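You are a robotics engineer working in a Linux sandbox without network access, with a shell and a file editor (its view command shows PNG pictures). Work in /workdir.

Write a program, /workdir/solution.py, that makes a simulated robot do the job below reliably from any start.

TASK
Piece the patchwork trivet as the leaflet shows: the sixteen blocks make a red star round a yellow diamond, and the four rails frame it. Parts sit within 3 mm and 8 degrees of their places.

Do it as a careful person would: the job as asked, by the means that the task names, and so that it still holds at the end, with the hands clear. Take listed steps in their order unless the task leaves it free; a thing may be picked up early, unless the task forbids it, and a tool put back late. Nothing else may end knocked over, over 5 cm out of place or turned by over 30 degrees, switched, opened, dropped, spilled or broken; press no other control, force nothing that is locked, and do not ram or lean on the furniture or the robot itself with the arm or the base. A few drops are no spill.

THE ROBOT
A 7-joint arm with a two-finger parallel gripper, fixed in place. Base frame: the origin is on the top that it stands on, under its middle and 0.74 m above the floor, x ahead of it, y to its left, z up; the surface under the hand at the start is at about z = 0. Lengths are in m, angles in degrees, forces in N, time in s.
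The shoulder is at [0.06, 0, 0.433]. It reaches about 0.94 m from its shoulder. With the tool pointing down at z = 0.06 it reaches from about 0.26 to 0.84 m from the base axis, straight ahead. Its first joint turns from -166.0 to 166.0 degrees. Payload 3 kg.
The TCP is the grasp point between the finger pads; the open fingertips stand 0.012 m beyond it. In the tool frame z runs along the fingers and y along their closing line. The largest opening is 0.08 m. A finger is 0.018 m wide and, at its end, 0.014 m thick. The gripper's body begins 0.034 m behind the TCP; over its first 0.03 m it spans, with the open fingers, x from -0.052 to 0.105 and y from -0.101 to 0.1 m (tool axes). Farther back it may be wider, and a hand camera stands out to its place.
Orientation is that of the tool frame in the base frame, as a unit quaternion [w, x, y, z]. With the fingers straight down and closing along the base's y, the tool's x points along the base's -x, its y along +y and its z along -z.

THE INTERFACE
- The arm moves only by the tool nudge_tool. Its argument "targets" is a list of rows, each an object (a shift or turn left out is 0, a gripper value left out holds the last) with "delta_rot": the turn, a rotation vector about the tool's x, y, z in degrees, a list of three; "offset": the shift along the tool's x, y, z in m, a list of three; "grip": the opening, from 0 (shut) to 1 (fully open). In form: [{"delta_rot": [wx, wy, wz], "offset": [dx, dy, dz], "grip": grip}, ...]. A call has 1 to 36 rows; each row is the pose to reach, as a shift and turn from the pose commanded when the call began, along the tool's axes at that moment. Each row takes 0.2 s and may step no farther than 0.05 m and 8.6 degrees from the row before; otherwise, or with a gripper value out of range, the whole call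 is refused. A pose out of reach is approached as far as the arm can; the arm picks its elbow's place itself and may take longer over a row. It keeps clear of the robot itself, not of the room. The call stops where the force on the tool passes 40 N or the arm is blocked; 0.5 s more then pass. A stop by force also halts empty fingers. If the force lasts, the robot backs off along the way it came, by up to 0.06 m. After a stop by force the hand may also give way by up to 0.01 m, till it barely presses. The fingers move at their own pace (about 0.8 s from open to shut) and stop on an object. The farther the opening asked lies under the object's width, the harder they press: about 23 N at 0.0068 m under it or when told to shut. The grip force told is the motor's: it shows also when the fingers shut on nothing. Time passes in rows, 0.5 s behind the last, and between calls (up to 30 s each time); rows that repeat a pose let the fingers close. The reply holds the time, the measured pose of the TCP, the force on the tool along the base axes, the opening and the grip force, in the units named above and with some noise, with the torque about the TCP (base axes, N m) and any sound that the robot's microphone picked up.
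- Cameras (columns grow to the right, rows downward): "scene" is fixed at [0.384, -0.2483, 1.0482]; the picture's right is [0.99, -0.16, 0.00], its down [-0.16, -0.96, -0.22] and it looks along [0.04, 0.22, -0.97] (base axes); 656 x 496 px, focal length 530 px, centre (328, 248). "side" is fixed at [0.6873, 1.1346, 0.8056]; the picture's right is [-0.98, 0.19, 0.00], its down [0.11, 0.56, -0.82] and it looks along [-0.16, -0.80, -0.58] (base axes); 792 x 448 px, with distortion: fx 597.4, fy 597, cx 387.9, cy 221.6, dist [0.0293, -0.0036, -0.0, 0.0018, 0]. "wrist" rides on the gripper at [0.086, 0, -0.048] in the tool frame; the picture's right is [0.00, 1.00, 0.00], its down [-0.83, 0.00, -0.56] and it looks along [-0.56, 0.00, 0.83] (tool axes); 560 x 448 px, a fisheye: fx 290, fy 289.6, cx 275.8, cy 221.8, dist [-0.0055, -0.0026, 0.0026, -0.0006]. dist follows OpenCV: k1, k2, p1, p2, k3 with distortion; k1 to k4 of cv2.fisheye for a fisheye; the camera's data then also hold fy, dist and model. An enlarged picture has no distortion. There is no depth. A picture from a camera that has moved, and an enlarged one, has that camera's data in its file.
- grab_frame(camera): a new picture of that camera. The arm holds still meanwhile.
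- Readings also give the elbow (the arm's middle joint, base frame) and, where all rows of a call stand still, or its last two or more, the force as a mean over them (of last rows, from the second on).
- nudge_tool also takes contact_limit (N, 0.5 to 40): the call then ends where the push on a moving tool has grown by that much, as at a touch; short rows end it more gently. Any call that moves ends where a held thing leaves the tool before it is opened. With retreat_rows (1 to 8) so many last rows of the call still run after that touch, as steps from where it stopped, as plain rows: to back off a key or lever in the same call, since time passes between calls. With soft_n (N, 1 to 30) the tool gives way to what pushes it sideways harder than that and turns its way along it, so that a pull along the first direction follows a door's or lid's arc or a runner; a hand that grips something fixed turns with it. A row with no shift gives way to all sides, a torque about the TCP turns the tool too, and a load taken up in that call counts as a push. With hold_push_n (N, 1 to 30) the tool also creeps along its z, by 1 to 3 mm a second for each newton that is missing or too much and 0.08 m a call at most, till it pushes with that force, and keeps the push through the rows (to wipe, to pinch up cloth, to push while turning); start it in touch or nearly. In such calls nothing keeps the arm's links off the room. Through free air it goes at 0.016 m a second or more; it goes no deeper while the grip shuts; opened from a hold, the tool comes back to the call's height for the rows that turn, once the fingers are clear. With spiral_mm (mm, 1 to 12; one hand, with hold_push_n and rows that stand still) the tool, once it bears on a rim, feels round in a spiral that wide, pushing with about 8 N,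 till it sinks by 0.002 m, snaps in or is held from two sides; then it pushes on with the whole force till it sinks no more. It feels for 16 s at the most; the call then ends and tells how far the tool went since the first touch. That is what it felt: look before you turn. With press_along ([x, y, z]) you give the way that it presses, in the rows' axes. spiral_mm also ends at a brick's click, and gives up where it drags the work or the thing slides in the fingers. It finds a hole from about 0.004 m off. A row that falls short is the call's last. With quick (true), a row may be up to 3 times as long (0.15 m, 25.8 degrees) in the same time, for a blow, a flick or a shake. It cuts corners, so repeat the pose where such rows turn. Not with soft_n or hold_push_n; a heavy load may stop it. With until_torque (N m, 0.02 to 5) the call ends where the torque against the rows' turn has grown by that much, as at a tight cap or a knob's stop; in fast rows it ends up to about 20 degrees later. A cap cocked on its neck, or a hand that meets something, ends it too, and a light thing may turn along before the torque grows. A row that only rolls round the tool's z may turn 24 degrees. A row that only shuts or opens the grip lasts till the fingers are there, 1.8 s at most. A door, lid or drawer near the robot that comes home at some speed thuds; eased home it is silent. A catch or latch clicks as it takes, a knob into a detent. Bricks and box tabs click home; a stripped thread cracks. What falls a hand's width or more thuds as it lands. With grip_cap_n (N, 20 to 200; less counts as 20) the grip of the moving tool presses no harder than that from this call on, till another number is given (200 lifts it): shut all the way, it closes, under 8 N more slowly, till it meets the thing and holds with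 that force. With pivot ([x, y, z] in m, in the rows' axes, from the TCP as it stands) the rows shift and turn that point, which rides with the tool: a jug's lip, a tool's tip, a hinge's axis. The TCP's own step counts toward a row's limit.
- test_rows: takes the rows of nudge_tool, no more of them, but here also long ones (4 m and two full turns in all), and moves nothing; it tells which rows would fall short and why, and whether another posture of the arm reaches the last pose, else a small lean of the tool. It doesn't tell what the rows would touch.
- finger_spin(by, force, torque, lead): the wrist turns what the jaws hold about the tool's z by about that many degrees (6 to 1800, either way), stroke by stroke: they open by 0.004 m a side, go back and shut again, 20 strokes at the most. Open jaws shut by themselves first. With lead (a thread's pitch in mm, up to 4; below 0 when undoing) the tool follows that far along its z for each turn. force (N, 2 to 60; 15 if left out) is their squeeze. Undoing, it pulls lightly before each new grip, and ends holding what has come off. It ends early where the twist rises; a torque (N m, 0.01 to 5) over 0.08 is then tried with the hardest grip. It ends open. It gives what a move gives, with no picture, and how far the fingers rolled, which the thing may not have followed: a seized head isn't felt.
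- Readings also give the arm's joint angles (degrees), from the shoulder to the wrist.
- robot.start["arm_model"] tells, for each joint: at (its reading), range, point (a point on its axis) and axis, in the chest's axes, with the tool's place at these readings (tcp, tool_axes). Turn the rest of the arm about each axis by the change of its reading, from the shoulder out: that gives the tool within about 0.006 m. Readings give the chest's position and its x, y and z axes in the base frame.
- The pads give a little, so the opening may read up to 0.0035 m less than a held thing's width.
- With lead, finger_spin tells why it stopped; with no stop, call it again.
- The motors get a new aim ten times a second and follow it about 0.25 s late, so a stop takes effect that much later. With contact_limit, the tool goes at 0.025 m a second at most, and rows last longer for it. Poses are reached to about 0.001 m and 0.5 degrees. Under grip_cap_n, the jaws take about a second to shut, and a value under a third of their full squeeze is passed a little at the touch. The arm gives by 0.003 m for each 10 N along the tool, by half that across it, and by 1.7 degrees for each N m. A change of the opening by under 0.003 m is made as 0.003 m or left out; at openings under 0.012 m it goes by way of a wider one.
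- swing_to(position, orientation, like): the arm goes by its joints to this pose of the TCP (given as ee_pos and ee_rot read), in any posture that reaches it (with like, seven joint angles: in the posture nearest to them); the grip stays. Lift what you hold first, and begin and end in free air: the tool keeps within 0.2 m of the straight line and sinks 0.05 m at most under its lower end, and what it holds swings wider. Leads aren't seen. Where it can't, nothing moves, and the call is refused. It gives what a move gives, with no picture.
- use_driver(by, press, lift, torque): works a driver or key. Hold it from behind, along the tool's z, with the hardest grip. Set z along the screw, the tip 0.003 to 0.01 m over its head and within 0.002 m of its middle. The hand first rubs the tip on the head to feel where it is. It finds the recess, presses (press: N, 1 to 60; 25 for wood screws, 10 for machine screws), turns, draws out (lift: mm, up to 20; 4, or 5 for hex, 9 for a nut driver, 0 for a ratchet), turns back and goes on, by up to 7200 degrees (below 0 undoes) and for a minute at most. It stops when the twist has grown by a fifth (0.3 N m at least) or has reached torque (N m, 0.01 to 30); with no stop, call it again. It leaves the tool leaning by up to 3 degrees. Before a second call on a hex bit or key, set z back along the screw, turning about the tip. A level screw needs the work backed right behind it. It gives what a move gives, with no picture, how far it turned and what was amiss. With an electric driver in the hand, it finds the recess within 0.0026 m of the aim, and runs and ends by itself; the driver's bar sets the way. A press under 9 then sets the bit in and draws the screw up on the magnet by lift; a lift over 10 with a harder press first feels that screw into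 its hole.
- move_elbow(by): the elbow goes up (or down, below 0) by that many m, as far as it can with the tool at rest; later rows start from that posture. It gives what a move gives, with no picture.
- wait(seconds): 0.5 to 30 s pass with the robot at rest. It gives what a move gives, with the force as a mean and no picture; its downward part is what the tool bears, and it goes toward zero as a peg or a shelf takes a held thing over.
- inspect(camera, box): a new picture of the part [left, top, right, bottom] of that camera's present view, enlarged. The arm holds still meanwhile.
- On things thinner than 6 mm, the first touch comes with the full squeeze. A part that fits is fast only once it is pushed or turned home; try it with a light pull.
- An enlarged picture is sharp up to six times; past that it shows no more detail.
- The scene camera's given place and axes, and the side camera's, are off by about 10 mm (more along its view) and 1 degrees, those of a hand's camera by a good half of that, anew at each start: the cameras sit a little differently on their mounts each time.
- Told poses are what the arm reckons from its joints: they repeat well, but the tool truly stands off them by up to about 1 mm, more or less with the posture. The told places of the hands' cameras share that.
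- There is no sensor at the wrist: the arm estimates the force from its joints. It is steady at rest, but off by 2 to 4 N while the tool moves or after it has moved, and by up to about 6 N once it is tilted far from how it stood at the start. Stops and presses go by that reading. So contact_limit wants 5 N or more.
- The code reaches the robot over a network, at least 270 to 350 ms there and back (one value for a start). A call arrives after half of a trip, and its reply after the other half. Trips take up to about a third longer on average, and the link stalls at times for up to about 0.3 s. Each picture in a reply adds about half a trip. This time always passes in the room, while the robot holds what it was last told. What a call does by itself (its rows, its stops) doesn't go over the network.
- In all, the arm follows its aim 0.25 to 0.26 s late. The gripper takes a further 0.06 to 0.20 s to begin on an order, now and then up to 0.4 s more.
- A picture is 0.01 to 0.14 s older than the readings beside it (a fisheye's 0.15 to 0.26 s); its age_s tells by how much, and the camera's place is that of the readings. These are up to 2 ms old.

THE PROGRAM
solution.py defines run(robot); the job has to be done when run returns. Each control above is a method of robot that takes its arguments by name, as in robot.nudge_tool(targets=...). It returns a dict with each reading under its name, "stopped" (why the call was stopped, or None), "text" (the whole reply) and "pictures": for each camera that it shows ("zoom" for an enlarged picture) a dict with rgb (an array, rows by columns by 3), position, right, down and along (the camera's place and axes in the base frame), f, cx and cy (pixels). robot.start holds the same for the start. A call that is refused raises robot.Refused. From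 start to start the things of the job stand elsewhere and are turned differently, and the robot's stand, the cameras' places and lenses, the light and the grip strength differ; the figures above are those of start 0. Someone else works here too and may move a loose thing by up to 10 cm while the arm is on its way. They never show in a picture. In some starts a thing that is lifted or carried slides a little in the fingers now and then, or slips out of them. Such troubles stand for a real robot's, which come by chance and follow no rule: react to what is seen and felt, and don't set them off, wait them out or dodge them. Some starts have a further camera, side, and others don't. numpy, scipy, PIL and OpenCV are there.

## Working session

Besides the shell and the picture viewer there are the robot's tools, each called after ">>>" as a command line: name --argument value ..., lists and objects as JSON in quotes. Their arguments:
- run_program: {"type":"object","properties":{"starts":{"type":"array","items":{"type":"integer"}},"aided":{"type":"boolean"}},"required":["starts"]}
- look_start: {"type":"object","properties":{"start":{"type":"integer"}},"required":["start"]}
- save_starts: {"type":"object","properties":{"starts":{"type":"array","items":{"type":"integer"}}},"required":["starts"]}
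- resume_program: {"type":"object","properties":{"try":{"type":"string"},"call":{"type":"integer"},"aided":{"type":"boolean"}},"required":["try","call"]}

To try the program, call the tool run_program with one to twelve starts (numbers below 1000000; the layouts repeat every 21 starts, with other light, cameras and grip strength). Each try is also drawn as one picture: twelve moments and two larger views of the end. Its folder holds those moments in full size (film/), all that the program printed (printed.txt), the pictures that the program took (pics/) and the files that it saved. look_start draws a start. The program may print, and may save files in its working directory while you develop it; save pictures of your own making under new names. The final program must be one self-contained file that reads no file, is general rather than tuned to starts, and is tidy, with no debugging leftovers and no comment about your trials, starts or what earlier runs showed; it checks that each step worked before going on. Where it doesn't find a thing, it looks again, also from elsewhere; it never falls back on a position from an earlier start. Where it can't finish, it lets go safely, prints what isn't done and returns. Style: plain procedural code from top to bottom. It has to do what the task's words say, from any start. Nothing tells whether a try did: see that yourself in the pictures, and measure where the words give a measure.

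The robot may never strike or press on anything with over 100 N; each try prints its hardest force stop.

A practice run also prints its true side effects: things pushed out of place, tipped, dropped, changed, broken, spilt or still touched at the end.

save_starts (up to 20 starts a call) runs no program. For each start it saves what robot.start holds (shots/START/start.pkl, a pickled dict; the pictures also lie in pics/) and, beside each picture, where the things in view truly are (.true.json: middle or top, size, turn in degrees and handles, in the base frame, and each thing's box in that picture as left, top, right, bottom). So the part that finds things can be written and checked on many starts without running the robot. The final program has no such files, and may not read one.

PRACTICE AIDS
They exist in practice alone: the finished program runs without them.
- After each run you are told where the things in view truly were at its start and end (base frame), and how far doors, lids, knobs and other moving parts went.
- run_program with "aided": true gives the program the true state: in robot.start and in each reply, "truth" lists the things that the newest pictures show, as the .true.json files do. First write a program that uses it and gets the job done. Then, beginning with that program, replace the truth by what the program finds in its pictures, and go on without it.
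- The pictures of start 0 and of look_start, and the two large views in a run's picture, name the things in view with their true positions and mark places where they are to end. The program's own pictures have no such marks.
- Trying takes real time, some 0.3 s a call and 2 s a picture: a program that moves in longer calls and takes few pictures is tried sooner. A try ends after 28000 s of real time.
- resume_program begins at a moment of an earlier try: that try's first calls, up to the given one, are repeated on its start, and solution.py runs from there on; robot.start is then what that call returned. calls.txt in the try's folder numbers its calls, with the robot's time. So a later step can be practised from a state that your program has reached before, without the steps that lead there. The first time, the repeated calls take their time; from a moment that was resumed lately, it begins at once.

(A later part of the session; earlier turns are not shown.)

View /workdir/tmp/a.png

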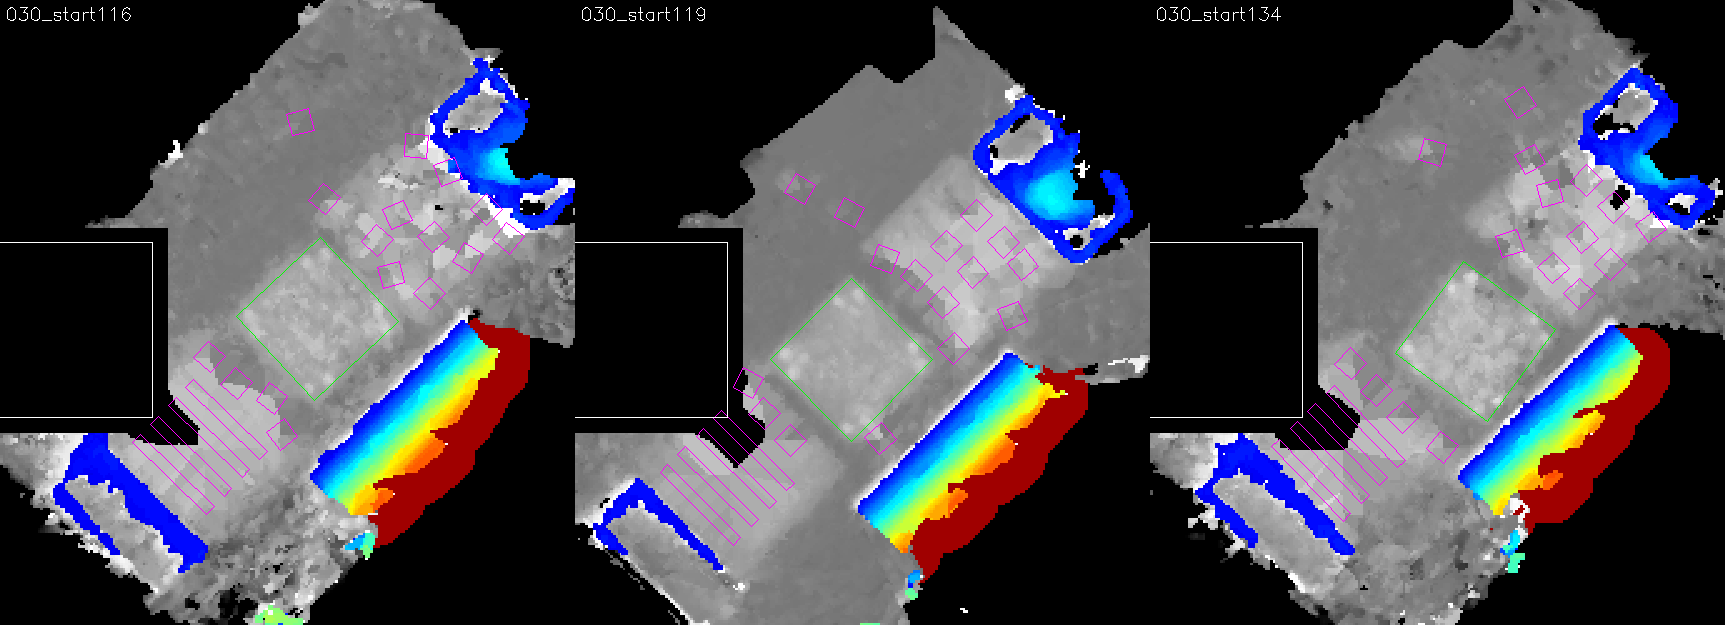

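```bash
cd /workdir && wc -l src/*.py && cat src/a_head.py src/b_cam.py src/c_board.py
```

```text
   143 src/a_head.py
   192 src/b_cam.py
   120 src/c_board.py
   117 src/d_map.py
   256 src/e_parts.py
   102 src/e_tumbled.py
   357 src/f_arm.py
   214 src/g_survey.py
   295 src/h_job.py
   350 src/i_seat.py
  2146 total
"""Piece the patchwork trivet: sixteen blocks row by row, then the four rails.

Everything is measured with the hand camera. Poses are 4x4 matrices in the base frame.
"""
import itertools

import cv2
import numpy as np
from scipy import ndimage
from scipy.optimize import least_squares
from scipy.spatial.transform import Rotation

# The kit, in metres. A part's frame is at the middle of its top face, z up; the
# coloured corner of a block (red or blue) lies towards (+x, +y). A block that lies
# upside down shows bare wood with a hole and is "blank"; one that leans is "tumbled".
UNNAMED = ("blank", "tumbled")
BOARD_HALF, BOARD_THICK = 0.1148, 0.011
PITCH = 0.046
BLOCK_HALF, BLOCK_THICK, BLOCK_CHAMFER = 0.0225, 0.014, 0.0015
PAINT_HALF, SOCKET_RADIUS = 0.0217, 0.0045
RAIL_HALF, RAIL_THICK = (0.103, 0.011), 0.014
RAIL_SEAT, HOLE_X, HOLE_RADIUS = (-0.0112, 0.1037), 0.075, 0.0043
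MAT_THICK = 0.008
PEG_GRIP = 0.051  # across the two tall pegs at a corner
SHORT_PEG, TALL_PEG = (0.0042, 0.0062, 0.002), (0.0037, 0.0162, 0.0015)  # radius, height, chamfer

# The robot.
SHOULDER = np.array([0.06, 0.0, 0.433])
TIP, FULL_OPEN = 0.012, 0.08
CAMERA_AT, CAMERA_LEAN = (0.086, 0.0, -0.048), 34.2
HAND_BOXES = (((-0.021, -0.102, -0.11), (0.021, 0.102, -0.035)), ((0.075, -0.015, -0.087), (0.108, 0.015, -0.047)),
              ((0.03, -0.007, -0.095), (0.07, 0.007, -0.066)), ((-0.053, -0.025, -0.085), (-0.027, 0.025, -0.045)))
PLATE = (-0.2, -0.135, 0.074), (0.155, 0.215, 0.103)  # the arm stands on it, and it overhangs the table
COLUMN_RADIUS, PEDESTAL_RADIUS = 0.075, 0.115

S = {}  # what is known so far: the latest readings, the parts, the map


# ---------------------------------------------------------------- geometry

def pose(at=(0, 0, 0), turn=(0, 0, 0)):
    """A pose from a place and a rotation vector in degrees."""
    T = np.eye(4)
    T[:3, :3] = Rotation.from_rotvec(np.array(turn, float), degrees=True).as_matrix()
    T[:3, 3] = at
    return T


def spin(degrees):
    return pose(turn=(0, 0, degrees))


def inverse(T):
    return np.linalg.inv(T)


def raised(T, height):
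    return pose((0, 0, height)) @ T


def carry(T, points):
    return np.asarray(points) @ T[:3, :3].T + T[:3, 3]


def carry_all(poses, points):
    """Points (P, 3) or (N, P, 3) carried by each of N poses."""
    return points @ poses[:, :3, :3].transpose(0, 2, 1) + poses[:, None, :3, 3]


def rotation_of(T):
    return Rotation.from_matrix(T[:3, :3]).as_rotvec(degrees=True)


def yaw_of(T):
    return np.degrees(np.arctan2(T[..., 1, 0], T[..., 0, 0]))


def tilt_of(T):
    return np.degrees(np.arccos(min(1.0, abs(T[2, 2]))))


def wrap(angle, period=360):
    return (angle + period / 2) % period - period / 2


def apart(A, B):
    """Level distance between two poses."""
    return np.linalg.norm(A[:2, 3] - B[:2, 3])


def azimuth(point):
    return np.degrees(np.arctan2(point[..., 1] - SHOULDER[1], point[..., 0] - SHOULDER[0]))


def radius_of(point):
    return np.linalg.norm(point[..., :2] - SHOULDER[:2], axis=-1)


def hand_pose(at, yaw, lean=0.0):
    """Fingers down, the camera's side towards yaw, leaning about the closing line."""
    return pose(at, (0, 0, yaw)) @ pose(turn=(180, 0, 0)) @ pose(turn=(0, lean, 0))


def polar(radius, angle, z):
    return SHOULDER[0] + radius * np.cos(np.radians(angle)), radius * np.sin(np.radians(angle)), z


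def camera_on_hand():
    return pose(CAMERA_AT, (0, -CAMERA_LEAN, 0)) @ spin(90)


def levelled(T, z):
    return pose((T[0, 3], T[1, 3], z), (0, 0, yaw_of(T)))


def like_turns(kind):
    """The turns after which a part looks the same."""
    return {"cream": (0, 90, 180, 270), "rail": (0, 180)}.get(kind, (0,))


def half_size(kind):
    """Half length, half width and thickness of a part."""
    return (*RAIL_HALF, RAIL_THICK) if kind == "rail" else (BLOCK_HALF, BLOCK_HALF, BLOCK_THICK)


def box_of(kind, T):
    hx, hy, thick = half_size(kind)
    return T, np.array([-hx, -hy, -thick]), np.array([hx, hy, 0.0])


def box_points(low, high, step):
    """Points on a box's surface."""
    ticks = [np.linspace(a, b, int(np.ceil((b - a) / step - 1e-6)) + 1) for a, b in zip(low, high)]
    grid = np.stack(np.meshgrid(*ticks), -1).reshape(-1, 3)
    return grid[(np.isclose(grid, low) | np.isclose(grid, high)).any(1)]


def box_distance(points, T, low, high):
    local = (points - T[:3, 3]) @ T[:3, :3]
    gap = np.maximum(low - local, local - high)
    return np.linalg.norm(np.maximum(gap, 0), axis=-1) + np.minimum(gap.max(-1), 0)


# ---------------------------------------------------------------- pictures

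def make_view(picture, opening):
    told = np.eye(4)
    u, _, vt = np.linalg.svd(np.column_stack([picture[k] for k in ("right", "down", "along")]))
    told[:3, :3], told[:3, 3] = u @ vt, picture["position"]
    return {"rgb": np.ascontiguousarray(picture["rgb"]), "told": told, "opening": opening,
            "hand": told @ inverse(camera_on_hand()),
            "focal": np.array([picture["f"], picture.get("fy", picture["f"])]),
            "centre": np.array([picture["cx"], picture["cy"]]) - 0.5,
            "dist": picture["dist"] if picture.get("model") == "fisheye" else None}


def camera_of(view):
    """Where the camera truly was: its told pose, corrected by the measured mounting."""
    return view["told"] @ S["mount"]


def project(view, points):
    c = carry(inverse(camera_of(view)), points)
    if view["dist"] is None:
        scale = 1 / np.maximum(c[..., 2], 1e-6)
    else:
        r = np.hypot(c[..., 0], c[..., 1]) + 1e-12
        t = np.arctan2(r, c[..., 2])
        k, t2 = view["dist"], np.minimum(t * t, 2.0)
        scale = t * (1 + t2 * (k[0] + t2 * (k[1] + t2 * (k[2] + t2 * k[3])))) / r
    return c[..., :2] * scale[..., None] * view["focal"] + view["centre"]


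def finger_boxes(hand, opening):
    boxes = []
    for side in (-1, 1):
        for y0, y1, z0, z1 in ((0, 0.015, -0.009, TIP), (0.008, 0.024, -0.02, -0.004), (0.016, 0.034, -0.04, -0.014)):
            ys = sorted((side * (opening / 2 + y0), side * (opening / 2 + y1)))
            boxes.append((hand, np.array([-0.0095, ys[0], z0]), np.array([0.0095, ys[1], z1])))
    return boxes


def hidden(eye, points, boxes, margin):
    """Which points have one of the boxes between them and the eye."""
    out = np.zeros(points.shape[:-1], bool)
    for T, low, high in boxes:
        back = inverse(T)
        start = carry(back, eye)
        way = carry(back, points) - start
        way[np.abs(way) < 1e-9] = 1e-9
        a, b = (low - margin - start) / way, (high + margin - start) / way
        enter, leave = np.minimum(a, b).max(-1), np.maximum(a, b).min(-1)
        out |= (enter < leave) & (enter < 1) & (leave > 0)
    return out


def usable_pixels(view):
    """The part of a picture that shows the room: not the hand, nor the lens's dark rim."""
    if "usable" not in view:
        rows, columns = view["rgb"].shape[:2]
        mask = np.zeros((rows, columns), np.uint8)
        mask[2:-2, 2:-2] = 1
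        body = (view["hand"], np.array([-0.03, -0.1, -0.09]), np.array([0.03, 0.1, -0.033]))
        grid = np.stack(np.meshgrid([0, 1], np.linspace(0, 1, 9), [0, 1]), -1).reshape(-1, 3)
        for T, low, high in finger_boxes(view["hand"], view["opening"]) + [body]:
            margin = 0.001 if S.get("calibrated") else 0.007
            outline = project(view, carry(T, low - margin + grid * (high - low + 2 * margin)))
            cv2.fillConvexPoly(mask, cv2.convexHull(np.clip(outline, -2e4, 2e4).astype(np.int32)), 0)
        if view["dist"] is not None:
            v, u = np.ogrid[:rows, :columns]
            mask[np.hypot(u - view["centre"][0], v - view["centre"][1]) > 1.06 * view["focal"][0]] = 0
        view["usable"] = mask
    return view["usable"]


def sample(image, uv, how=cv2.INTER_LINEAR):
    uv = np.asarray(uv, np.float32)
    return cv2.remap(image, uv.reshape(-1, uv.shape[-2], 2), None, how)


def plan_view(view, T, half, step):
    """The picture laid flat on the xy plane of T (columns along x, rows along y), and where it is valid."""
    n = int(round(half / step / 4))
    ticks = (np.arange(2 * n + 1) - n) * 4 * step
    x, y = np.meshgrid(ticks, ticks)
    coarse = project(view, carry(T, np.stack([x, y, 0 * x], -1))).astype(np.float32)
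    fine = np.arange(8 * n + 1, dtype=np.float32) / 4
    uv = cv2.remap(np.clip(coarse, -1e4, 1e4), *np.meshgrid(fine, fine), cv2.INTER_LINEAR)
    shrink = step * view["focal"][0] / np.linalg.norm(camera_of(view)[:3, 3] - T[:3, 3])
    rgb = cv2.GaussianBlur(view["rgb"], (0, 0), shrink / 2) if shrink > 1.5 else view["rgb"]
    return sample(rgb, uv), sample(usable_pixels(view), uv, cv2.INTER_NEAREST) > 0


def plan_point(T, image, step, pixel):
    middle = (image.shape[0] - 1) / 2
    return carry(T, [(pixel[0] - middle) * step, (pixel[1] - middle) * step, 0.0])


def ratio(rgb, a, b):
    """How far channel a exceeds channel b, whatever the brightness."""
    rgb = np.asarray(rgb, np.float32)
    return (rgb[..., a] - rgb[..., b]) / (rgb[..., a] + rgb[..., b] + 12)


def colours_of(view):
    """The picture, weighted so that paint stands out against bare wood."""
    return view["rgb"].astype(np.float32) * np.float32([0.6, 0.8, 1.2])


def lightness(rgb):
    return np.log(rgb[..., 0] + np.float32(12))


def is_green(rgb):
    return (ratio(rgb, 1, 0) > 0.06) & (ratio(rgb, 1, 2) > -0.03)


# ---------------------------------------------------------------- fitting a model's edges to a picture

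def segment(a, b, inward, count, trim=0.1):
    """Points along a straight edge, each with its direction and the way into the plain side."""
    t = np.linspace(trim, 1 - trim, count)[:, None]
    a, b = np.array(a, float), np.array(b, float)
    return np.stack(np.broadcast_arrays(a + t * (b - a), (b - a) / np.linalg.norm(b - a), np.array(inward, float)), 1)


def circle(x, radius):
    """Points round a hole on the x axis, in the same form."""
    angles = np.linspace(0, 2 * np.pi, 16, endpoint=False)
    out = np.column_stack([np.cos(angles), np.sin(angles), 0 * angles])
    return np.stack([out * radius + (x, 0, 0), np.cross(out, (0, 0, 1)), out], 1)


def turned(edges, degrees):
    return edges @ spin(degrees)[:3, :3].T


def measure_edges(view, T, edges, feature, floor, reach, boxes):
    """Walk from the plain side across each edge and find the first clear change of colour."""
    points = carry(T, edges[:, 0])
    uv = project(view, points)
    along = project(view, points + 1e-4 * edges[:, 1] @ T[:3, :3].T) - uv
    inward = project(view, points + 1e-4 * edges[:, 2] @ T[:3, :3].T) - uv
    along /= np.linalg.norm(along, axis=1, keepdims=True) + 1e-12
    normal = along[:, ::-1] * (1, -1)
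    stretch = (normal * inward).sum(1) / 1e-4
    normal *= -np.sign(stretch)[:, None]
    span = np.clip(np.abs(stretch) * reach, 3.5, 45)
    t = np.arange(-np.ceil(span.max()) - 1, np.ceil(span.max()) + 1.1, 0.5)
    lines = uv[:, None] + normal[:, None] * t[:, None]
    inside = np.abs(t) <= span[:, None]
    profile = sum(sample(feature, lines + along[:, None] * k).reshape(len(uv), len(t), -1) for k in (-2, -1, 0, 1, 2)) / 5
    slope = ndimage.gaussian_filter1d(profile, 1.5, axis=1, order=1) * 2
    slope = (np.linalg.norm(slope, axis=2) if slope.shape[2] > 1 else -slope[..., 0]) * inside
    peaks = (slope >= np.roll(slope, 1, 1)) & (slope > np.roll(slope, -1, 1))
    peaks &= slope > np.maximum(floor, 0.35 * slope.max(1, keepdims=True))
    k = np.clip(peaks.argmax(1), 1, len(t) - 2)
    a, b, c = (slope[np.arange(len(uv)), k + d] for d in (-1, 0, 1))
    offset = t[k] + 0.25 * (a - c) / np.minimum(a - 2 * b + c, -1e-9)
    seen = (sample(usable_pixels(view), lines, cv2.INTER_NEAREST) > 0) | ~inside
    seen = seen.all(1) & ~hidden(camera_of(view)[:3, 3], points, boxes, 0.0007)
    return seen, peaks.any(1), uv + normal * offset[:, None], normal


def fit_edges(view, T, model, reaches, spread, boxes=(), slack=0.0002):
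    """Refine pose T so that the model's edges meet the picture's.

    model(T) lists (edges, feature image, weakest slope); spread is how far T may be off
    (x, y, z, then turns). Returns the pose and the share of the visible edge points that fit to within slack.
    """
    first, spread, change = T, np.array(spread, float), np.zeros(6)
    for reach in reaches:
        groups = [(e[:, 0], *measure_edges(view, T, e, f, floor, reach, boxes)) for e, f, floor in model(T)]
        points, seen, found, goal, normal = (np.concatenate(column) for column in zip(*groups))
        use = seen & found
        if use.sum() < 12:
            return first, 0.0
        points, goal, normal = points[use], goal[use], normal[use]
        pixel = np.median(np.linalg.norm(carry(T, points) - camera_of(view)[:3, 3], axis=1)) / view["focal"][0]
        tolerance = max(0.5, 0.00008 / pixel)

        def misfit(x):
            moved = first @ pose(x[:3] * spread[:3], x[3:] * spread[3:])
            return ((project(view, carry(moved, points)) - goal) * normal).sum(1)

        for softness in np.geomspace(max(tolerance, reach / pixel / 2), tolerance, 5):
            error = misfit(change)
            slopes = np.column_stack([misfit(change + 1e-3 * d) - error for d in np.eye(6)]) / 1e-3
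            weight = 1 / (1 + (error / softness) ** 2) ** 2 / softness ** 2
            stiffness = slopes.T @ (slopes * weight[:, None]) + np.eye(6)
            change = change - np.linalg.solve(stiffness, slopes.T @ (weight * error) + change)
        T = first @ pose(change[:3] * spread[:3], change[3:] * spread[3:])
    return T, (np.abs(misfit(change)) < max(1.25, slack / pixel)).sum() / seen.sum()


# ---------------------------------------------------------------- the board

def seats():
    """Every part's kind and place on the board, in the leaflet's order (the board's +y is its top)."""
    out = []
    for y in (1.5, 0.5, -0.5, -1.5):
        for x in (-1.5, -0.5, 0.5, 1.5):
            rim_x, rim_y = abs(x) > 1, abs(y) > 1
            kind = "cream" if rim_x and rim_y else "red" if rim_x or rim_y else "blue"
            corner = np.sign(x) * (-1 if rim_x else 1), np.sign(y) * (-1 if rim_y else 1)
            turn = np.degrees(np.arctan2(corner[1], corner[0])) - 45
            out.append({"kind": kind, "at": pose((x * PITCH, y * PITCH, BLOCK_THICK), (0, 0, turn)), "filled": False})
    for side in range(4):
        out.append({"kind": "rail", "at": spin(90 * side) @ pose((*RAIL_SEAT, RAIL_THICK)), "filled": False})
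    return out


def free_pegs():
    pegs = []
    for seat in S["seats"]:
        if seat["filled"]:
            continue
        if seat["kind"] == "rail":
            pegs += [(carry(seat["at"], (x, 0, 0))[:2], TALL_PEG) for x in (-HOLE_X, HOLE_X)]
        else:
            pegs.append((seat["at"][:2, 3], SHORT_PEG))
    return pegs


def peg_outline(eye, at, radius, height, chamfer):
    """Points of a peg's outline as seen from the eye, all in the board's frame."""
    angles = np.linspace(0, 2 * np.pi, 36, endpoint=False)
    ring = np.column_stack([np.cos(angles), np.sin(angles), 0 * angles])
    points = np.vstack([ring * r + (*at, z) for r, z in ((radius, 0), (radius, height - chamfer), (radius - chamfer, height))])
    sight = np.array([*at, height / 2]) - eye
    sight /= np.linalg.norm(sight)
    across = np.cross(sight, (0.001, 0, 1))
    across /= np.linalg.norm(across)
    outward = ring[::3] @ np.array([across, np.cross(sight, across), sight])
    rays = (points - eye) / ((points - eye) @ sight)[:, None]
    return np.stack([points[(rays @ outward.T).argmax(0)], np.cross(sight, outward), outward], 1)


def board_model(view):
    green = cv2.GaussianBlur(ratio(view["rgb"], 1, 0), (0, 0), 0.6)
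    seam = segment((-PAINT_HALF, PAINT_HALF, 0), (PAINT_HALF, -PAINT_HALF, 0), (0.707, 0.707, 0), 10, 0.17)
    seams = [seam @ seat["at"][:3, :3].T + [seat["at"][:3, 3], (0, 0, 0), (0, 0, 0)]
             for seat in S["seats"] if seat["filled"] and seat["kind"] in ("red", "blue")]
    seams = [(np.concatenate(seams), colours_of(view), 2.5)] if seams else []

    def model(T):
        eye = carry(inverse(T), camera_of(view)[:3, 3])
        edges = [peg_outline(eye, at, *size) for at, size in free_pegs()]
        for side in range(0, 360, 90):
            if turned(eye, -side)[1] < BOARD_HALF - 0.005:
                top = segment((-BOARD_HALF, BOARD_HALF, -0.0004), (BOARD_HALF, BOARD_HALF, -0.0004), (0, -1, 0), 24, 0.04)
                edges.append(turned(top, side))
        return [(np.concatenate(edges), green, 0.012)] + seams
    return model


def seated_boxes(T):
    return [box_of(seat["kind"], T @ seat["at"]) for seat in S["seats"] if seat["filled"]]


def board_pattern(step):
    """What the board should now look like from above: green, red and blue, and a rim that is not green."""
    n = int(0.135 / step)
    x, y = np.meshgrid(*[np.arange(-n, n + 1) * step] * 2)
    pattern = np.zeros((*x.shape, 3), np.float32)
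    pattern[..., 0] = np.where(np.maximum(abs(x), abs(y)) < BOARD_HALF, 1, -1)
    for seat in S["seats"]:
        if seat["filled"]:
            local = carry(inverse(seat["at"]), np.stack([x, y, 0 * x], -1))
            hx, hy, _ = half_size(seat["kind"])
            covered = (abs(local[..., 0]) < hx) & (abs(local[..., 1]) < hy)
            pattern[covered] = -0.5
            if seat["kind"] in ("red", "blue"):
                pattern[covered & (local[..., 0] + local[..., 1] > 0), 1 if seat["kind"] == "red" else 2] = 1
    return pattern


def spot_board(view, near, half, yaws):
    """Rough pose of the board within half of near, and how well it matches (1 is perfect)."""
    covered = np.mean([seat["filled"] for seat in S["seats"][:16]])
    step, plane = 0.004, pose((near[0], near[1], S["level"] + covered * BLOCK_THICK))
    rgb, valid = plan_view(view, plane, half + 0.17, step)
    colours = np.dstack([is_green(rgb), ratio(rgb, 0, 1) - ratio(rgb, 1, 2) > 0.17, ratio(rgb, 2, 0) > 0.1]) * valid[..., None]
    pattern = np.pad(board_pattern(step), ((8, 8), (8, 8), (0, 0)))
    middle, best = (len(pattern) - 1) / 2, (-np.inf, None)
    for yaw in yaws:
        rotated = cv2.warpAffine(pattern, cv2.getRotationMatrix2D((middle, middle), -yaw, 1), pattern.shape[:2])
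        _, score, _, pixel = cv2.minMaxLoc(cv2.matchTemplate(colours.astype(np.float32), rotated, cv2.TM_CCORR))
        if score > best[0]:
            best = score, pose(plan_point(plane, rgb, step, np.add(pixel, middle)), (0, 0, yaw))
    return levelled(best[1], S["level"]), best[0] / pattern.clip(0).sum()


def fit_board(view, T, reaches, spread, boxes=()):
    seated = [(at, low, high - (0, 0, 0.0022)) for at, low, high in seated_boxes(T)]
    return fit_edges(view, T, board_model(view), reaches, spread, seated + list(boxes))


def solve_mount(views, boards):
    """The camera's mounting for which all views agree on one level board at the known height."""
    corners = np.array([(x, y, 0) for x in (-0.08, 0.08) for y in (-0.08, 0.08)])
    in_camera = [carry(inverse(camera_of(v)) @ T, corners) for v, T in zip(views, boards)]

    def unpack(x):
        return pose(x[:3], x[3:6]), pose((x[6], x[7], S["level"]), (0, 0, x[8]))

    def misfit(x):
        mount, board = unpack(x)
        gaps = [carry(v["told"] @ mount, c) - carry(board, corners) for v, c in zip(views, in_camera)]
        return np.concatenate([np.ravel(gaps) / 0.0005, x[:3] / 0.01, x[3:6] / 0.6])

    result = least_squares(misfit, [0, 0, 0, 0, 0, 0, *boards[0][:2, 3], yaw_of(boards[0])], loss="soft_l1", x_scale="jac")
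    return (*unpack(result.x), 0.0005 * np.sqrt(np.mean(result.fun[:-6] ** 2)))
```

```bash
cd /workdir && cat src/d_map.py src/e_parts.py
```

```text
# ---------------------------------------------------------------- a height map of what stands about

MAP_HALF, MAP_STEP, GRID_CELLS = 1.2, 0.005, 260
LOW_TOP, UNSEEN_TOP = 0.036, 0.31  # the parts stay under the first; all else is taken to reach the second until mapped


def stereo_points(first, second):
    """Points on what two neighbouring views both show."""
    a, b = camera_of(first)[:3, 3], camera_of(second)[:3, 3]
    base, step = np.linalg.norm(b - a), 0.0018
    along = (b - a) / base
    up = np.array([0, 0, 1]) - along[2] * along
    up /= np.linalg.norm(up)
    plane = np.eye(4)
    plane[:3, :3], plane[:3, 3] = np.column_stack([along, np.cross(up, along), up]), (a + b) / 2 - up * a[2]
    (left, valid_left), (right, valid_right) = (plan_view(v, plane, 0.56, step) for v in (first, second))
    matcher = cv2.StereoSGBM_create(-16, 112, 7, P1=1200, P2=9000, disp12MaxDiff=1, preFilterCap=31,
                                    uniquenessRatio=12, speckleWindowSize=250, speckleRange=1)
    shift = matcher.compute(left, right) / 16.0
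    row, column = np.nonzero((shift > -15) & (cv2.erode(valid_left.astype(np.uint8), np.ones((9, 9))) > 0))
    shift = shift[row, column]
    keep = cv2.erode(valid_right.astype(np.uint8), np.ones((9, 9)))[row, np.clip(column - shift, 0, len(left) - 1).astype(int)] > 0
    middle = (len(left) - 1) / 2
    ground = carry(plane, np.column_stack([column - middle, row - middle, 0 * row]) * step)
    return (ground + (a - ground) * (shift * step / (shift * step + base))[:, None])[keep]


def level_out(points):
    """The points shifted up or down so that the table among them lies at height 0."""
    low = points[np.abs(points[:, 2]) < 0.025][::7]
    if len(low) < 500:
        return points
    middle = low.mean(0)
    terms = np.column_stack([(low - middle)[:, :2], np.ones(len(low))])
    plane = np.array([0, 0, np.percentile(low[:, 2], 25)])
    for band in (0.005, 0.004, 0.003, 0.003, 0.002, 0.002):
        above = low[:, 2] - terms @ plane
        near = (above < band) & (above > -2 * band)
        plane += np.linalg.solve(terms[near].T @ terms[near] + np.diag([1, 1, 1]), terms[near].T @ above[near])
    return points - np.outer((points - middle)[:, :2] @ plane[:2] + plane[2], (0, 0, 1))


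def map_cell(points):
    cell = ((points[..., :2] + MAP_HALF) / MAP_STEP).astype(int)
    return tuple(np.moveaxis(np.clip(cell, 0, int(2 * MAP_HALF / MAP_STEP) - 1), -1, 0))


def height_map(views):
    """Per cell, the greatest height that two pairs of views agree on, and the median over all pairs.

    False matches pile up on dark, even surfaces, so a low thing must also show in the median close by.
    """
    size = int(2 * MAP_HALF / MAP_STEP)
    layers = []
    for first, second in zip(views, views[1:]):
        points = level_out(stereo_points(first, second))
        layer = np.full((size, size), -1.0, np.float32)
        np.maximum.at(layer, map_cell(points), points[:, 2])
        layers.append(ndimage.median_filter(layer, 3))
    layers = np.sort(layers, axis=0)
    count = np.maximum((layers > -1).sum(0), 2)
    high, median = layers[-2], np.take_along_axis(layers, -(count[None] // 2) - 1, 0)[0]
    backed = ndimage.maximum_filter(median, 5) + 0.002
    return np.where((high < 0.12) & (backed > -0.5), np.minimum(high, backed), high), median


def build_map(views):
    """Keep the heights, and a grid of distances to everything that is taller than the parts."""
    heights, surface = height_map(views)
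    ticks = (np.arange(len(heights)) + 0.5) * MAP_STEP - MAP_HALF
    x, y = np.meshgrid(ticks, ticks, indexing="ij")
    heights[(x < PLATE[1][0] + 0.03) & (y > PLATE[0][1] - 0.03) & (y < PLATE[1][1] + 0.03)] = -1
    tall = ndimage.binary_opening(heights > LOW_TOP, np.ones((2, 2)))
    patches, _ = ndimage.label(tall)
    tall &= np.bincount(patches.ravel())[patches] > 30
    tops = np.where(tall, heights, 0)
    towering = ndimage.binary_opening(tops > 0.18, np.ones((3, 3)))
    tops[(heights == -1) & (ndimage.distance_transform_edt(~towering) * MAP_STEP < 0.07)] = 0.32
    corner = np.array(map_cell(S["board"][:3, 3])) - GRID_CELLS // 2
    corner = np.clip(corner, 0, len(heights) - GRID_CELLS)
    tops = tops[corner[0]:corner[0] + GRID_CELLS, corner[1]:corner[1] + GRID_CELLS]
    solid = np.minimum(tops, 0.33)[..., None] > (np.arange(84) + 0.5) * MAP_STEP
    distance = ndimage.distance_transform_edt(~solid).astype(np.float32) - 0.5
    distance[solid] = 0.5 - ndimage.distance_transform_cdt(solid, "chessboard")[solid]
    surface[heights == -1] = -1
    S["floor"] = MAT_THICK * ndimage.binary_dilation((surface > MAT_THICK / 2) | (surface == -1), iterations=2)
    S.update(heights=surface, distances=distance * MAP_STEP, grid_origin=np.append(corner * MAP_STEP - MAP_HALF, 0) + MAP_STEP / 2)


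def unmap_parts():
    """Fill in the heights under the loose parts from what is round them, as they will not stay there."""
    covered = np.zeros(S["heights"].shape, bool)
    for part in S["parts"]:
        covered[map_cell(part_points(part["kind"], part["at"]))] = True
    covered = ndimage.binary_dilation(covered, np.ones((3, 3)), iterations=3)
    S["heights"] = S["heights"][tuple(ndimage.distance_transform_edt(covered, return_distances=False, return_indices=True))]


def tall_distance(points):
    if "distances" not in S:
        return points[..., 2] - UNSEEN_TOP
    cells = np.moveaxis((points - S["grid_origin"]) / MAP_STEP, -1, 0)
    above = np.maximum(points[..., 2] - S["distances"].shape[2] * MAP_STEP, 0)
    return ndimage.map_coordinates(S["distances"], cells, order=1, mode="nearest") + above


def floor_distance(points):
    """Height above the table, or above a mat where there may be one."""
    return points[..., 2] - (S["floor"][map_cell(points)] if "floor" in S else MAT_THICK)


def in_sight(eye, point):
    """Whether nothing tall, nor the robot's stand, is between the eye and the point."""
    line = point + (eye - point) * np.linspace(0.06, 1, 40)[:, None]
    return min(tall_distance(line).min() + 0.004, stand_distance(line).min()) > 0


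# ---------------------------------------------------------------- blocks and rails in pictures

def block_top(kind, half):
    """The edges of a block's top: its four sides, and the seam between its two colours."""
    edges = [turned(segment((-half, half, 0), (half, half, 0), (0, -1, 0), 14, 0.15), side) for side in range(0, 360, 90)]
    if kind in ("red", "blue"):
        edges.append(segment((-half, half, 0), (half, -half, 0), (0.707, 0.707, 0), 14, 0.15))
    return np.concatenate(edges)


def block_model(view, kind):
    top = block_top(kind, PAINT_HALF if kind in ("red", "blue") else (PAINT_HALF + BLOCK_HALF) / 2)
    socket = [(circle(0, SOCKET_RADIUS), lightness(view["rgb"]), 0.04)] if kind == "blank" else []
    groups = [(top, colours_of(view), 2.5)] + socket
    return lambda T: groups


def held_block_model(view, kind):
    """The fingers hide a held block's sides, so the outline of the flank that faces the camera has to tell its distance."""
    top, colour, half, foot = block_top(kind, PAINT_HALF), colours_of(view), BLOCK_HALF, BLOCK_CHAMFER - BLOCK_THICK
    flank = np.concatenate([segment((half, -half, foot), (half, half, foot), (0, 0, 1), 14, 0.15)]
                           + [segment((half, y, 0), (half, y, foot), (0, -np.sign(y), 0), 10, 0.2) for y in (-half, half)])

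    def model(T):
        x, y, _ = carry(inverse(T), camera_of(view)[:3, 3])
        return [(np.concatenate([top, turned(flank, 90 * round(np.degrees(np.arctan2(y, x)) / 90))]), colour, 2.5)]
    return model


def colour_at(view, T, points, percentile=50):
    uv = project(view, carry(T, points))[None]
    seen = sample(usable_pixels(view), uv, cv2.INTER_NEAREST)[0] > 0
    return np.percentile(sample(view["rgb"], uv)[0][seen], percentile, axis=0) if seen.sum() > len(points) / 3 else None


def name_block(view, T):
    """The kind of the block whose top is at T, and T turned to its coloured corner; (None, T) if it is no block."""
    patch = np.array([(x, y, 0) for y in (0.01, 0.014, 0.018) for x in np.linspace(0.005 - y, y - 0.005, 5)])
    quarters = [colour_at(view, T @ spin(90 * k), patch) for k in range(4)]
    if any(q is None for q in quarters):
        return None, T
    quarters = np.array(quarters, float)
    red, warm = ratio(quarters, 0, 1), ratio(quarters, 1, 2)
    for k in range(4):
        own, other = [k, k - 1], [k - 2, k - 3]
        if red[own].min() > red[other].max() + 0.08 and red[other].max() < 0.09 and warm[own].max() < 0.15 \
                and quarters[other, 1].min() > 1.2 * quarters[own, 1].max():
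            return "red", T @ spin(90 * k)
        if warm[own].max() < -0.05 and red[own].max() < 0 and warm[other].min() > warm[own].max() + 0.2 and red[other].min() > -0.03:
            return "blue", T @ spin(90 * k)
    around, middle = colour_at(view, T, circle(0, 0.034)[:, 0]), colour_at(view, T, circle(0, 0.003)[:, 0], 15)
    if around is None or middle is None or np.ptp(red) > 0.05 or np.ptp(warm) > 0.08 or quarters[:, 1].min() < 0.65 * quarters[:, 1].max():
        return None, T
    if middle[1] < 0.7 * quarters[:, 1].min():
        return "blank" if -0.01 < red.mean() < 0.14 and 0.04 < warm.mean() < 0.3 else None, T
    if -0.04 < red.mean() < 0.09 and -0.05 < warm.mean() < 0.2 and quarters[:, 1].mean() > 0.9 * around[1]:
        return "cream", T
    return None, T


def block_shapes(view, plane, half):
    """Rough poses of bright squares and of red or blue half squares of a block's size."""
    step = 0.001
    rgb, valid = plan_view(view, plane, half, step)
    rgb = cv2.GaussianBlur(rgb, (0, 0), 0.8)
    area = (2 * PAINT_HALF / step) ** 2
    layers = ((ratio(rgb, 0, 1), np.arange(0.12, 0.55, 0.06), 3), (ratio(rgb, 2, 0), np.arange(0.04, 0.45, 0.07), 3),
              (rgb.min(2), np.geomspace(55, 245, 14), 4))
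    found = []
    for layer, levels, corners in layers:
        for level in levels:
            mask = cv2.morphologyEx(((layer > level) & valid).astype(np.uint8), cv2.MORPH_OPEN, np.ones((3, 3), np.uint8))
            for outline in cv2.findContours(mask, cv2.RETR_LIST, cv2.CHAIN_APPROX_SIMPLE)[0]:
                size = cv2.contourArea(outline)
                if not 0.55 < size / area * (2 if corners == 3 else 1) < 1.5:
                    continue
                if corners == 4:
                    centre, sides, turn = cv2.minAreaRect(outline)
                    fill = size / (sides[0] * sides[1]) if min(sides) > 0.72 * max(sides) else 0
                else:
                    hull, tips = cv2.minEnclosingTriangle(outline.astype(np.float32))
                    tips = tips.reshape(3, 2)
                    lengths = np.linalg.norm(np.roll(tips, 1, 0) - np.roll(tips, 2, 0), axis=1)
                    a, b = np.delete(tips, lengths.argmax(), 0)
                    centre, turn = (a + b) / 2, np.degrees(np.arctan2(*(a - b)[::-1])) + 45
                    fill = size / hull if 1.15 < lengths.max() / lengths.min() < 1.8 else 0
                if fill > 0.8:
                    found.append((fill, pose(plan_point(plane, rgb, step, centre), (0, 0, turn + yaw_of(plane)))))
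    shapes = []
    for _, T in sorted(found, key=lambda item: -item[0]):
        if all(apart(T, other) > 0.012 for other in shapes):
            shapes.append(T)
    return shapes


def rail_model(view):
    rgb, colour = cv2.GaussianBlur(view["rgb"], (0, 0), 0.6), colours_of(view)
    hue = np.dstack([ratio(rgb, 0, 2), ratio(rgb, 0, 1)])
    length, width = RAIL_HALF
    end = segment((length, -width, 0), (length, width, 0), (-1, 0, 0), 6, 0.23)
    side = segment((-length, width - 0.00015, 0), (length, width - 0.00015, 0), (0, -1, 0), 40, 0.03)
    foot = segment((-length, width, -RAIL_THICK), (length, width, -RAIL_THICK), (0, -1, 0), 30, 0.03)

    def model(T):
        eye = carry(inverse(T), camera_of(view)[:3, 3])
        groups = []
        for turn, x in ((0, HOLE_X), (180, -HOLE_X)):
            groups.append((np.concatenate([turned(end, turn), turned(side, turn), circle(x, HOLE_RADIUS)]), colour, 2.0))
            if turned(eye, -turn)[1] > width + 0.004:
                groups.append((turned(foot, turn), hue, 0.01))
        return groups
    return model


def dark_spots(rgb, valid):
    """The pixels of round, dark spots in wood, in a plan view with steps of a millimetre."""
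    light = cv2.GaussianBlur(lightness(rgb), (0, 0), 1.3)
    kernels = np.ones((13, 13)), np.ones((1, 17)), np.ones((17, 1)), np.eye(13), np.eye(13)[::-1]
    depth = np.min([cv2.morphologyEx(light, cv2.MORPH_BLACKHAT, np.uint8(kernel)) for kernel in kernels], 0)
    depth = cv2.GaussianBlur(depth, (0, 0), 1.5)
    spots = (depth > 0.16) & (depth == cv2.dilate(depth, np.ones((15, 15)))) & valid & (cv2.blur(ratio(rgb, 0, 1), (17, 17)) > 0.01)
    return np.argwhere(spots)[:, ::-1].astype(float)


def holed_shapes(view, plane, half):
    """Rough poses of rails (brown bars with two dark holes the right way apart) and of blanks (squares round one)."""
    step = 0.001
    rgb, valid = plan_view(view, plane, half, step)
    spots, shapes = dark_spots(rgb, valid), []
    light, brown = cv2.GaussianBlur(lightness(rgb), (0, 0), 1.3), cv2.blur(ratio(rgb, 0, 1), (3, 3))
    smooth = cv2.GaussianBlur(rgb.astype(np.float32), (0, 0), 1.5)
    edges = np.minimum(np.linalg.norm(np.dstack(np.gradient(smooth, axis=(0, 1))), axis=2), 12)
    square = box_points((-BLOCK_HALF, -BLOCK_HALF, 0), (BLOCK_HALF, BLOCK_HALF, 0.001), 0.002) / step
    square = square[np.abs(square[:, :2]).max(1) > BLOCK_HALF / step - 0.1]
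    squares = np.array([turned(square, turn)[:, :2] for turn in range(0, 90, 3)])
    for i, a in enumerate(spots):
        if np.ptp(sample(light, a + circle(0, 0.013 / step)[None, :, 0, :2])) < 0.3:
            turn = 3 * sample(edges, a + squares).mean(1).argmax()
            shapes.append(("blank", pose(plan_point(plane, rgb, step, a), (0, 0, turn + yaw_of(plane)))))
        for b in spots[:i][abs(np.linalg.norm(spots[:i] - a, axis=1) * step / (2 * HOLE_X) - 1) < 0.13]:
            line = (a + (b - a) * np.r_[-0.12:-0.06:3j, 0.08:0.92:30j, 1.06:1.12:3j][:, None])[None]
            if sample(brown, line).min() > 0.03 and np.ptp(sample(light, line)) < 0.8:
                turn = np.degrees(np.arctan2(*(b - a)[::-1]))
                shapes.append(("rail", pose(plan_point(plane, rgb, step, (a + b) / 2), (0, 0, turn + yaw_of(plane)))))
    return shapes


def hole_contrast(view, T, x):
    """How much a rail's hole differs from the wood round it, nearly all the way round."""
    uv = project(view, carry(T, [circle(x, radius)[:, 0] for radius in (0.0028, 0.0062)]))
    inner, outer = np.log(sample(view["rgb"], uv) + np.float32(20))
    return np.percentile(np.linalg.norm(inner - outer, axis=1) * sample(usable_pixels(view), uv, cv2.INTER_NEAREST).all(0), 35)


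def fit_part(view, kind, T, reaches, spread, slack, held=False):
    """The part's pose near T, and how well it fits. A rail's sides fit anywhere along them, so a hole must show too."""
    model = rail_model(view) if kind == "rail" else held_block_model(view, kind) if held else block_model(view, kind)
    T, share = fit_edges(view, T, model, reaches, spread, (), slack)
    if kind == "rail" and max(hole_contrast(view, T, x) for x in (-HOLE_X, HOLE_X)) < 0.15:
        return T, 0.0
    return T, share


def along_sight(T, eye, rise):
    """T slid along the line of sight until its top has risen by so much."""
    ray = eye - T[:3, 3]
    return pose(ray * rise / (ray @ T[:3, 2])) @ T


def measure_part(view, kind, T):
    """The part of this kind near T as the picture shows it, or None if it is not there."""
    eye = camera_of(view)[:3, 3]
    distance = np.linalg.norm(eye - T[:3, 3])
    reaches, spread = (0.005, 0.003, 0.0015), (0.01, 0.01, 0.01 if distance < 0.3 else 0.002)
    roll, slack = (0.3, 0.0011) if kind == "rail" else (10, 0.0004)
    flat, flat_share = fit_part(view, kind, levelled(T, T[2, 3]), reaches, (*spread, 0.01, 0.01, 10), slack)
    T, share = fit_part(view, kind, T, reaches, (*spread, roll, 10, 10), slack)
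    if flat_share > share - (0.15 if kind in ("rail", "blank") else 0.05):
        T, share = flat, max(share, flat_share)
    if share < 0.6 or not -0.008 < T[2, 3] - S["level"] < 0.05 or not in_sight(eye, T[:3, 3]):
        return None
    if kind != "rail":
        name, T = name_block(view, T)
        if name != kind:
            return None
    if distance > 0.2 and not over_board(kind, T):
        T = along_sight(T, eye, np.clip(T[2, 3], BLOCK_THICK, BLOCK_THICK + MAT_THICK) - T[2, 3])
    return {"kind": kind, "at": T, "doubt": distance / share, "eye": eye}


def over_board(kind, T):
    local = carry(inverse(S["board"]), part_points(kind, T))
    return np.abs(local[:, :2]).max(1).min() < BOARD_HALF - 0.006


def find_parts(view, near, half):
    """The blocks and rails that a picture shows within half of near, seated ones apart."""
    plane = pose((near[0], near[1], S["level"] + 0.01))
    guesses = [name_block(view, T) for T in block_shapes(view, plane, half)]
    guesses += holed_shapes(view, plane, half + 0.08)
    parts = []
    for kind, T in guesses:
        part = kind and measure_part(view, kind, T)
        if part and not is_seated(part) and all(apart(part["at"], other["at"]) > 0.012 for other in parts):
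            parts.append(part)
    return parts


def in_seated_part(T):
    return any(box_distance(T[:3, 3], *box) < 0.004 for box in seated_boxes(S["board"]))


def is_seated(part):
    """Whether a sighting is of a seated part, seen at a wrong distance at most, or of a pattern that seated parts make."""
    if in_seated_part(part["at"]):
        return True
    at = inverse(S["board"]) @ along_sight(part["at"], part["eye"], S["level"] + BLOCK_THICK - part["at"][2, 3])
    return any(seat["filled"] and seat["kind"] == part["kind"] and apart(at, seat["at"]) < 0.006
               and abs(wrap(yaw_of(at) - yaw_of(seat["at"]), 90)) < 6 for seat in S["seats"])


def meeting_point(eyes, points, pull):
    """Where the lines from the eyes through the points meet; pull draws that towards the usual height of a part's top."""
    weight = np.diag([0, 0, pull])
    total = weight @ (0, 0, S["level"] + 0.009)
    for eye, ray in zip(eyes, np.subtract(points, eyes)):
        across = np.eye(3) - np.outer(ray, ray) / (ray @ ray)
        weight, total = weight + across, total + across @ eye
    return np.linalg.solve(weight, total)


def agreed_parts(sightings):
    """The parts that several views agree on."""
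    parts = []
    for best in sorted(sightings, key=lambda part: part["doubt"]):
        same = [part for part in sightings if part["kind"] == best["kind"] and apart(part["at"], best["at"]) < 0.016]
        if len(same) > 1 and all(apart(best["at"], part["at"]) > 0.02 for part in parts):
            point = meeting_point([part["eye"] for part in same], [part["at"][:3, 3] for part in same], 0.03)
            parts.append({"kind": best["kind"], "at": pose(point, (0, 0, yaw_of(best["at"]))), "doubt": 0.22})
    return parts


def remember(sightings):
    """Add the sightings to the list of loose parts, or bring its entries up to date."""
    for seen in sightings:
        known = [part for part in S["parts"] if apart(part["at"], seen["at"]) < 0.018]
        if not known:
            S["parts"].append(seen)
        elif seen["doubt"] < 1.1 * known[0]["doubt"] or seen["kind"] != known[0]["kind"] or apart(known[0]["at"], seen["at"]) > 0.008:
            known[0].update(seen)


def forget(part):
    S["parts"] = [other for other in S["parts"] if other is not part]
```

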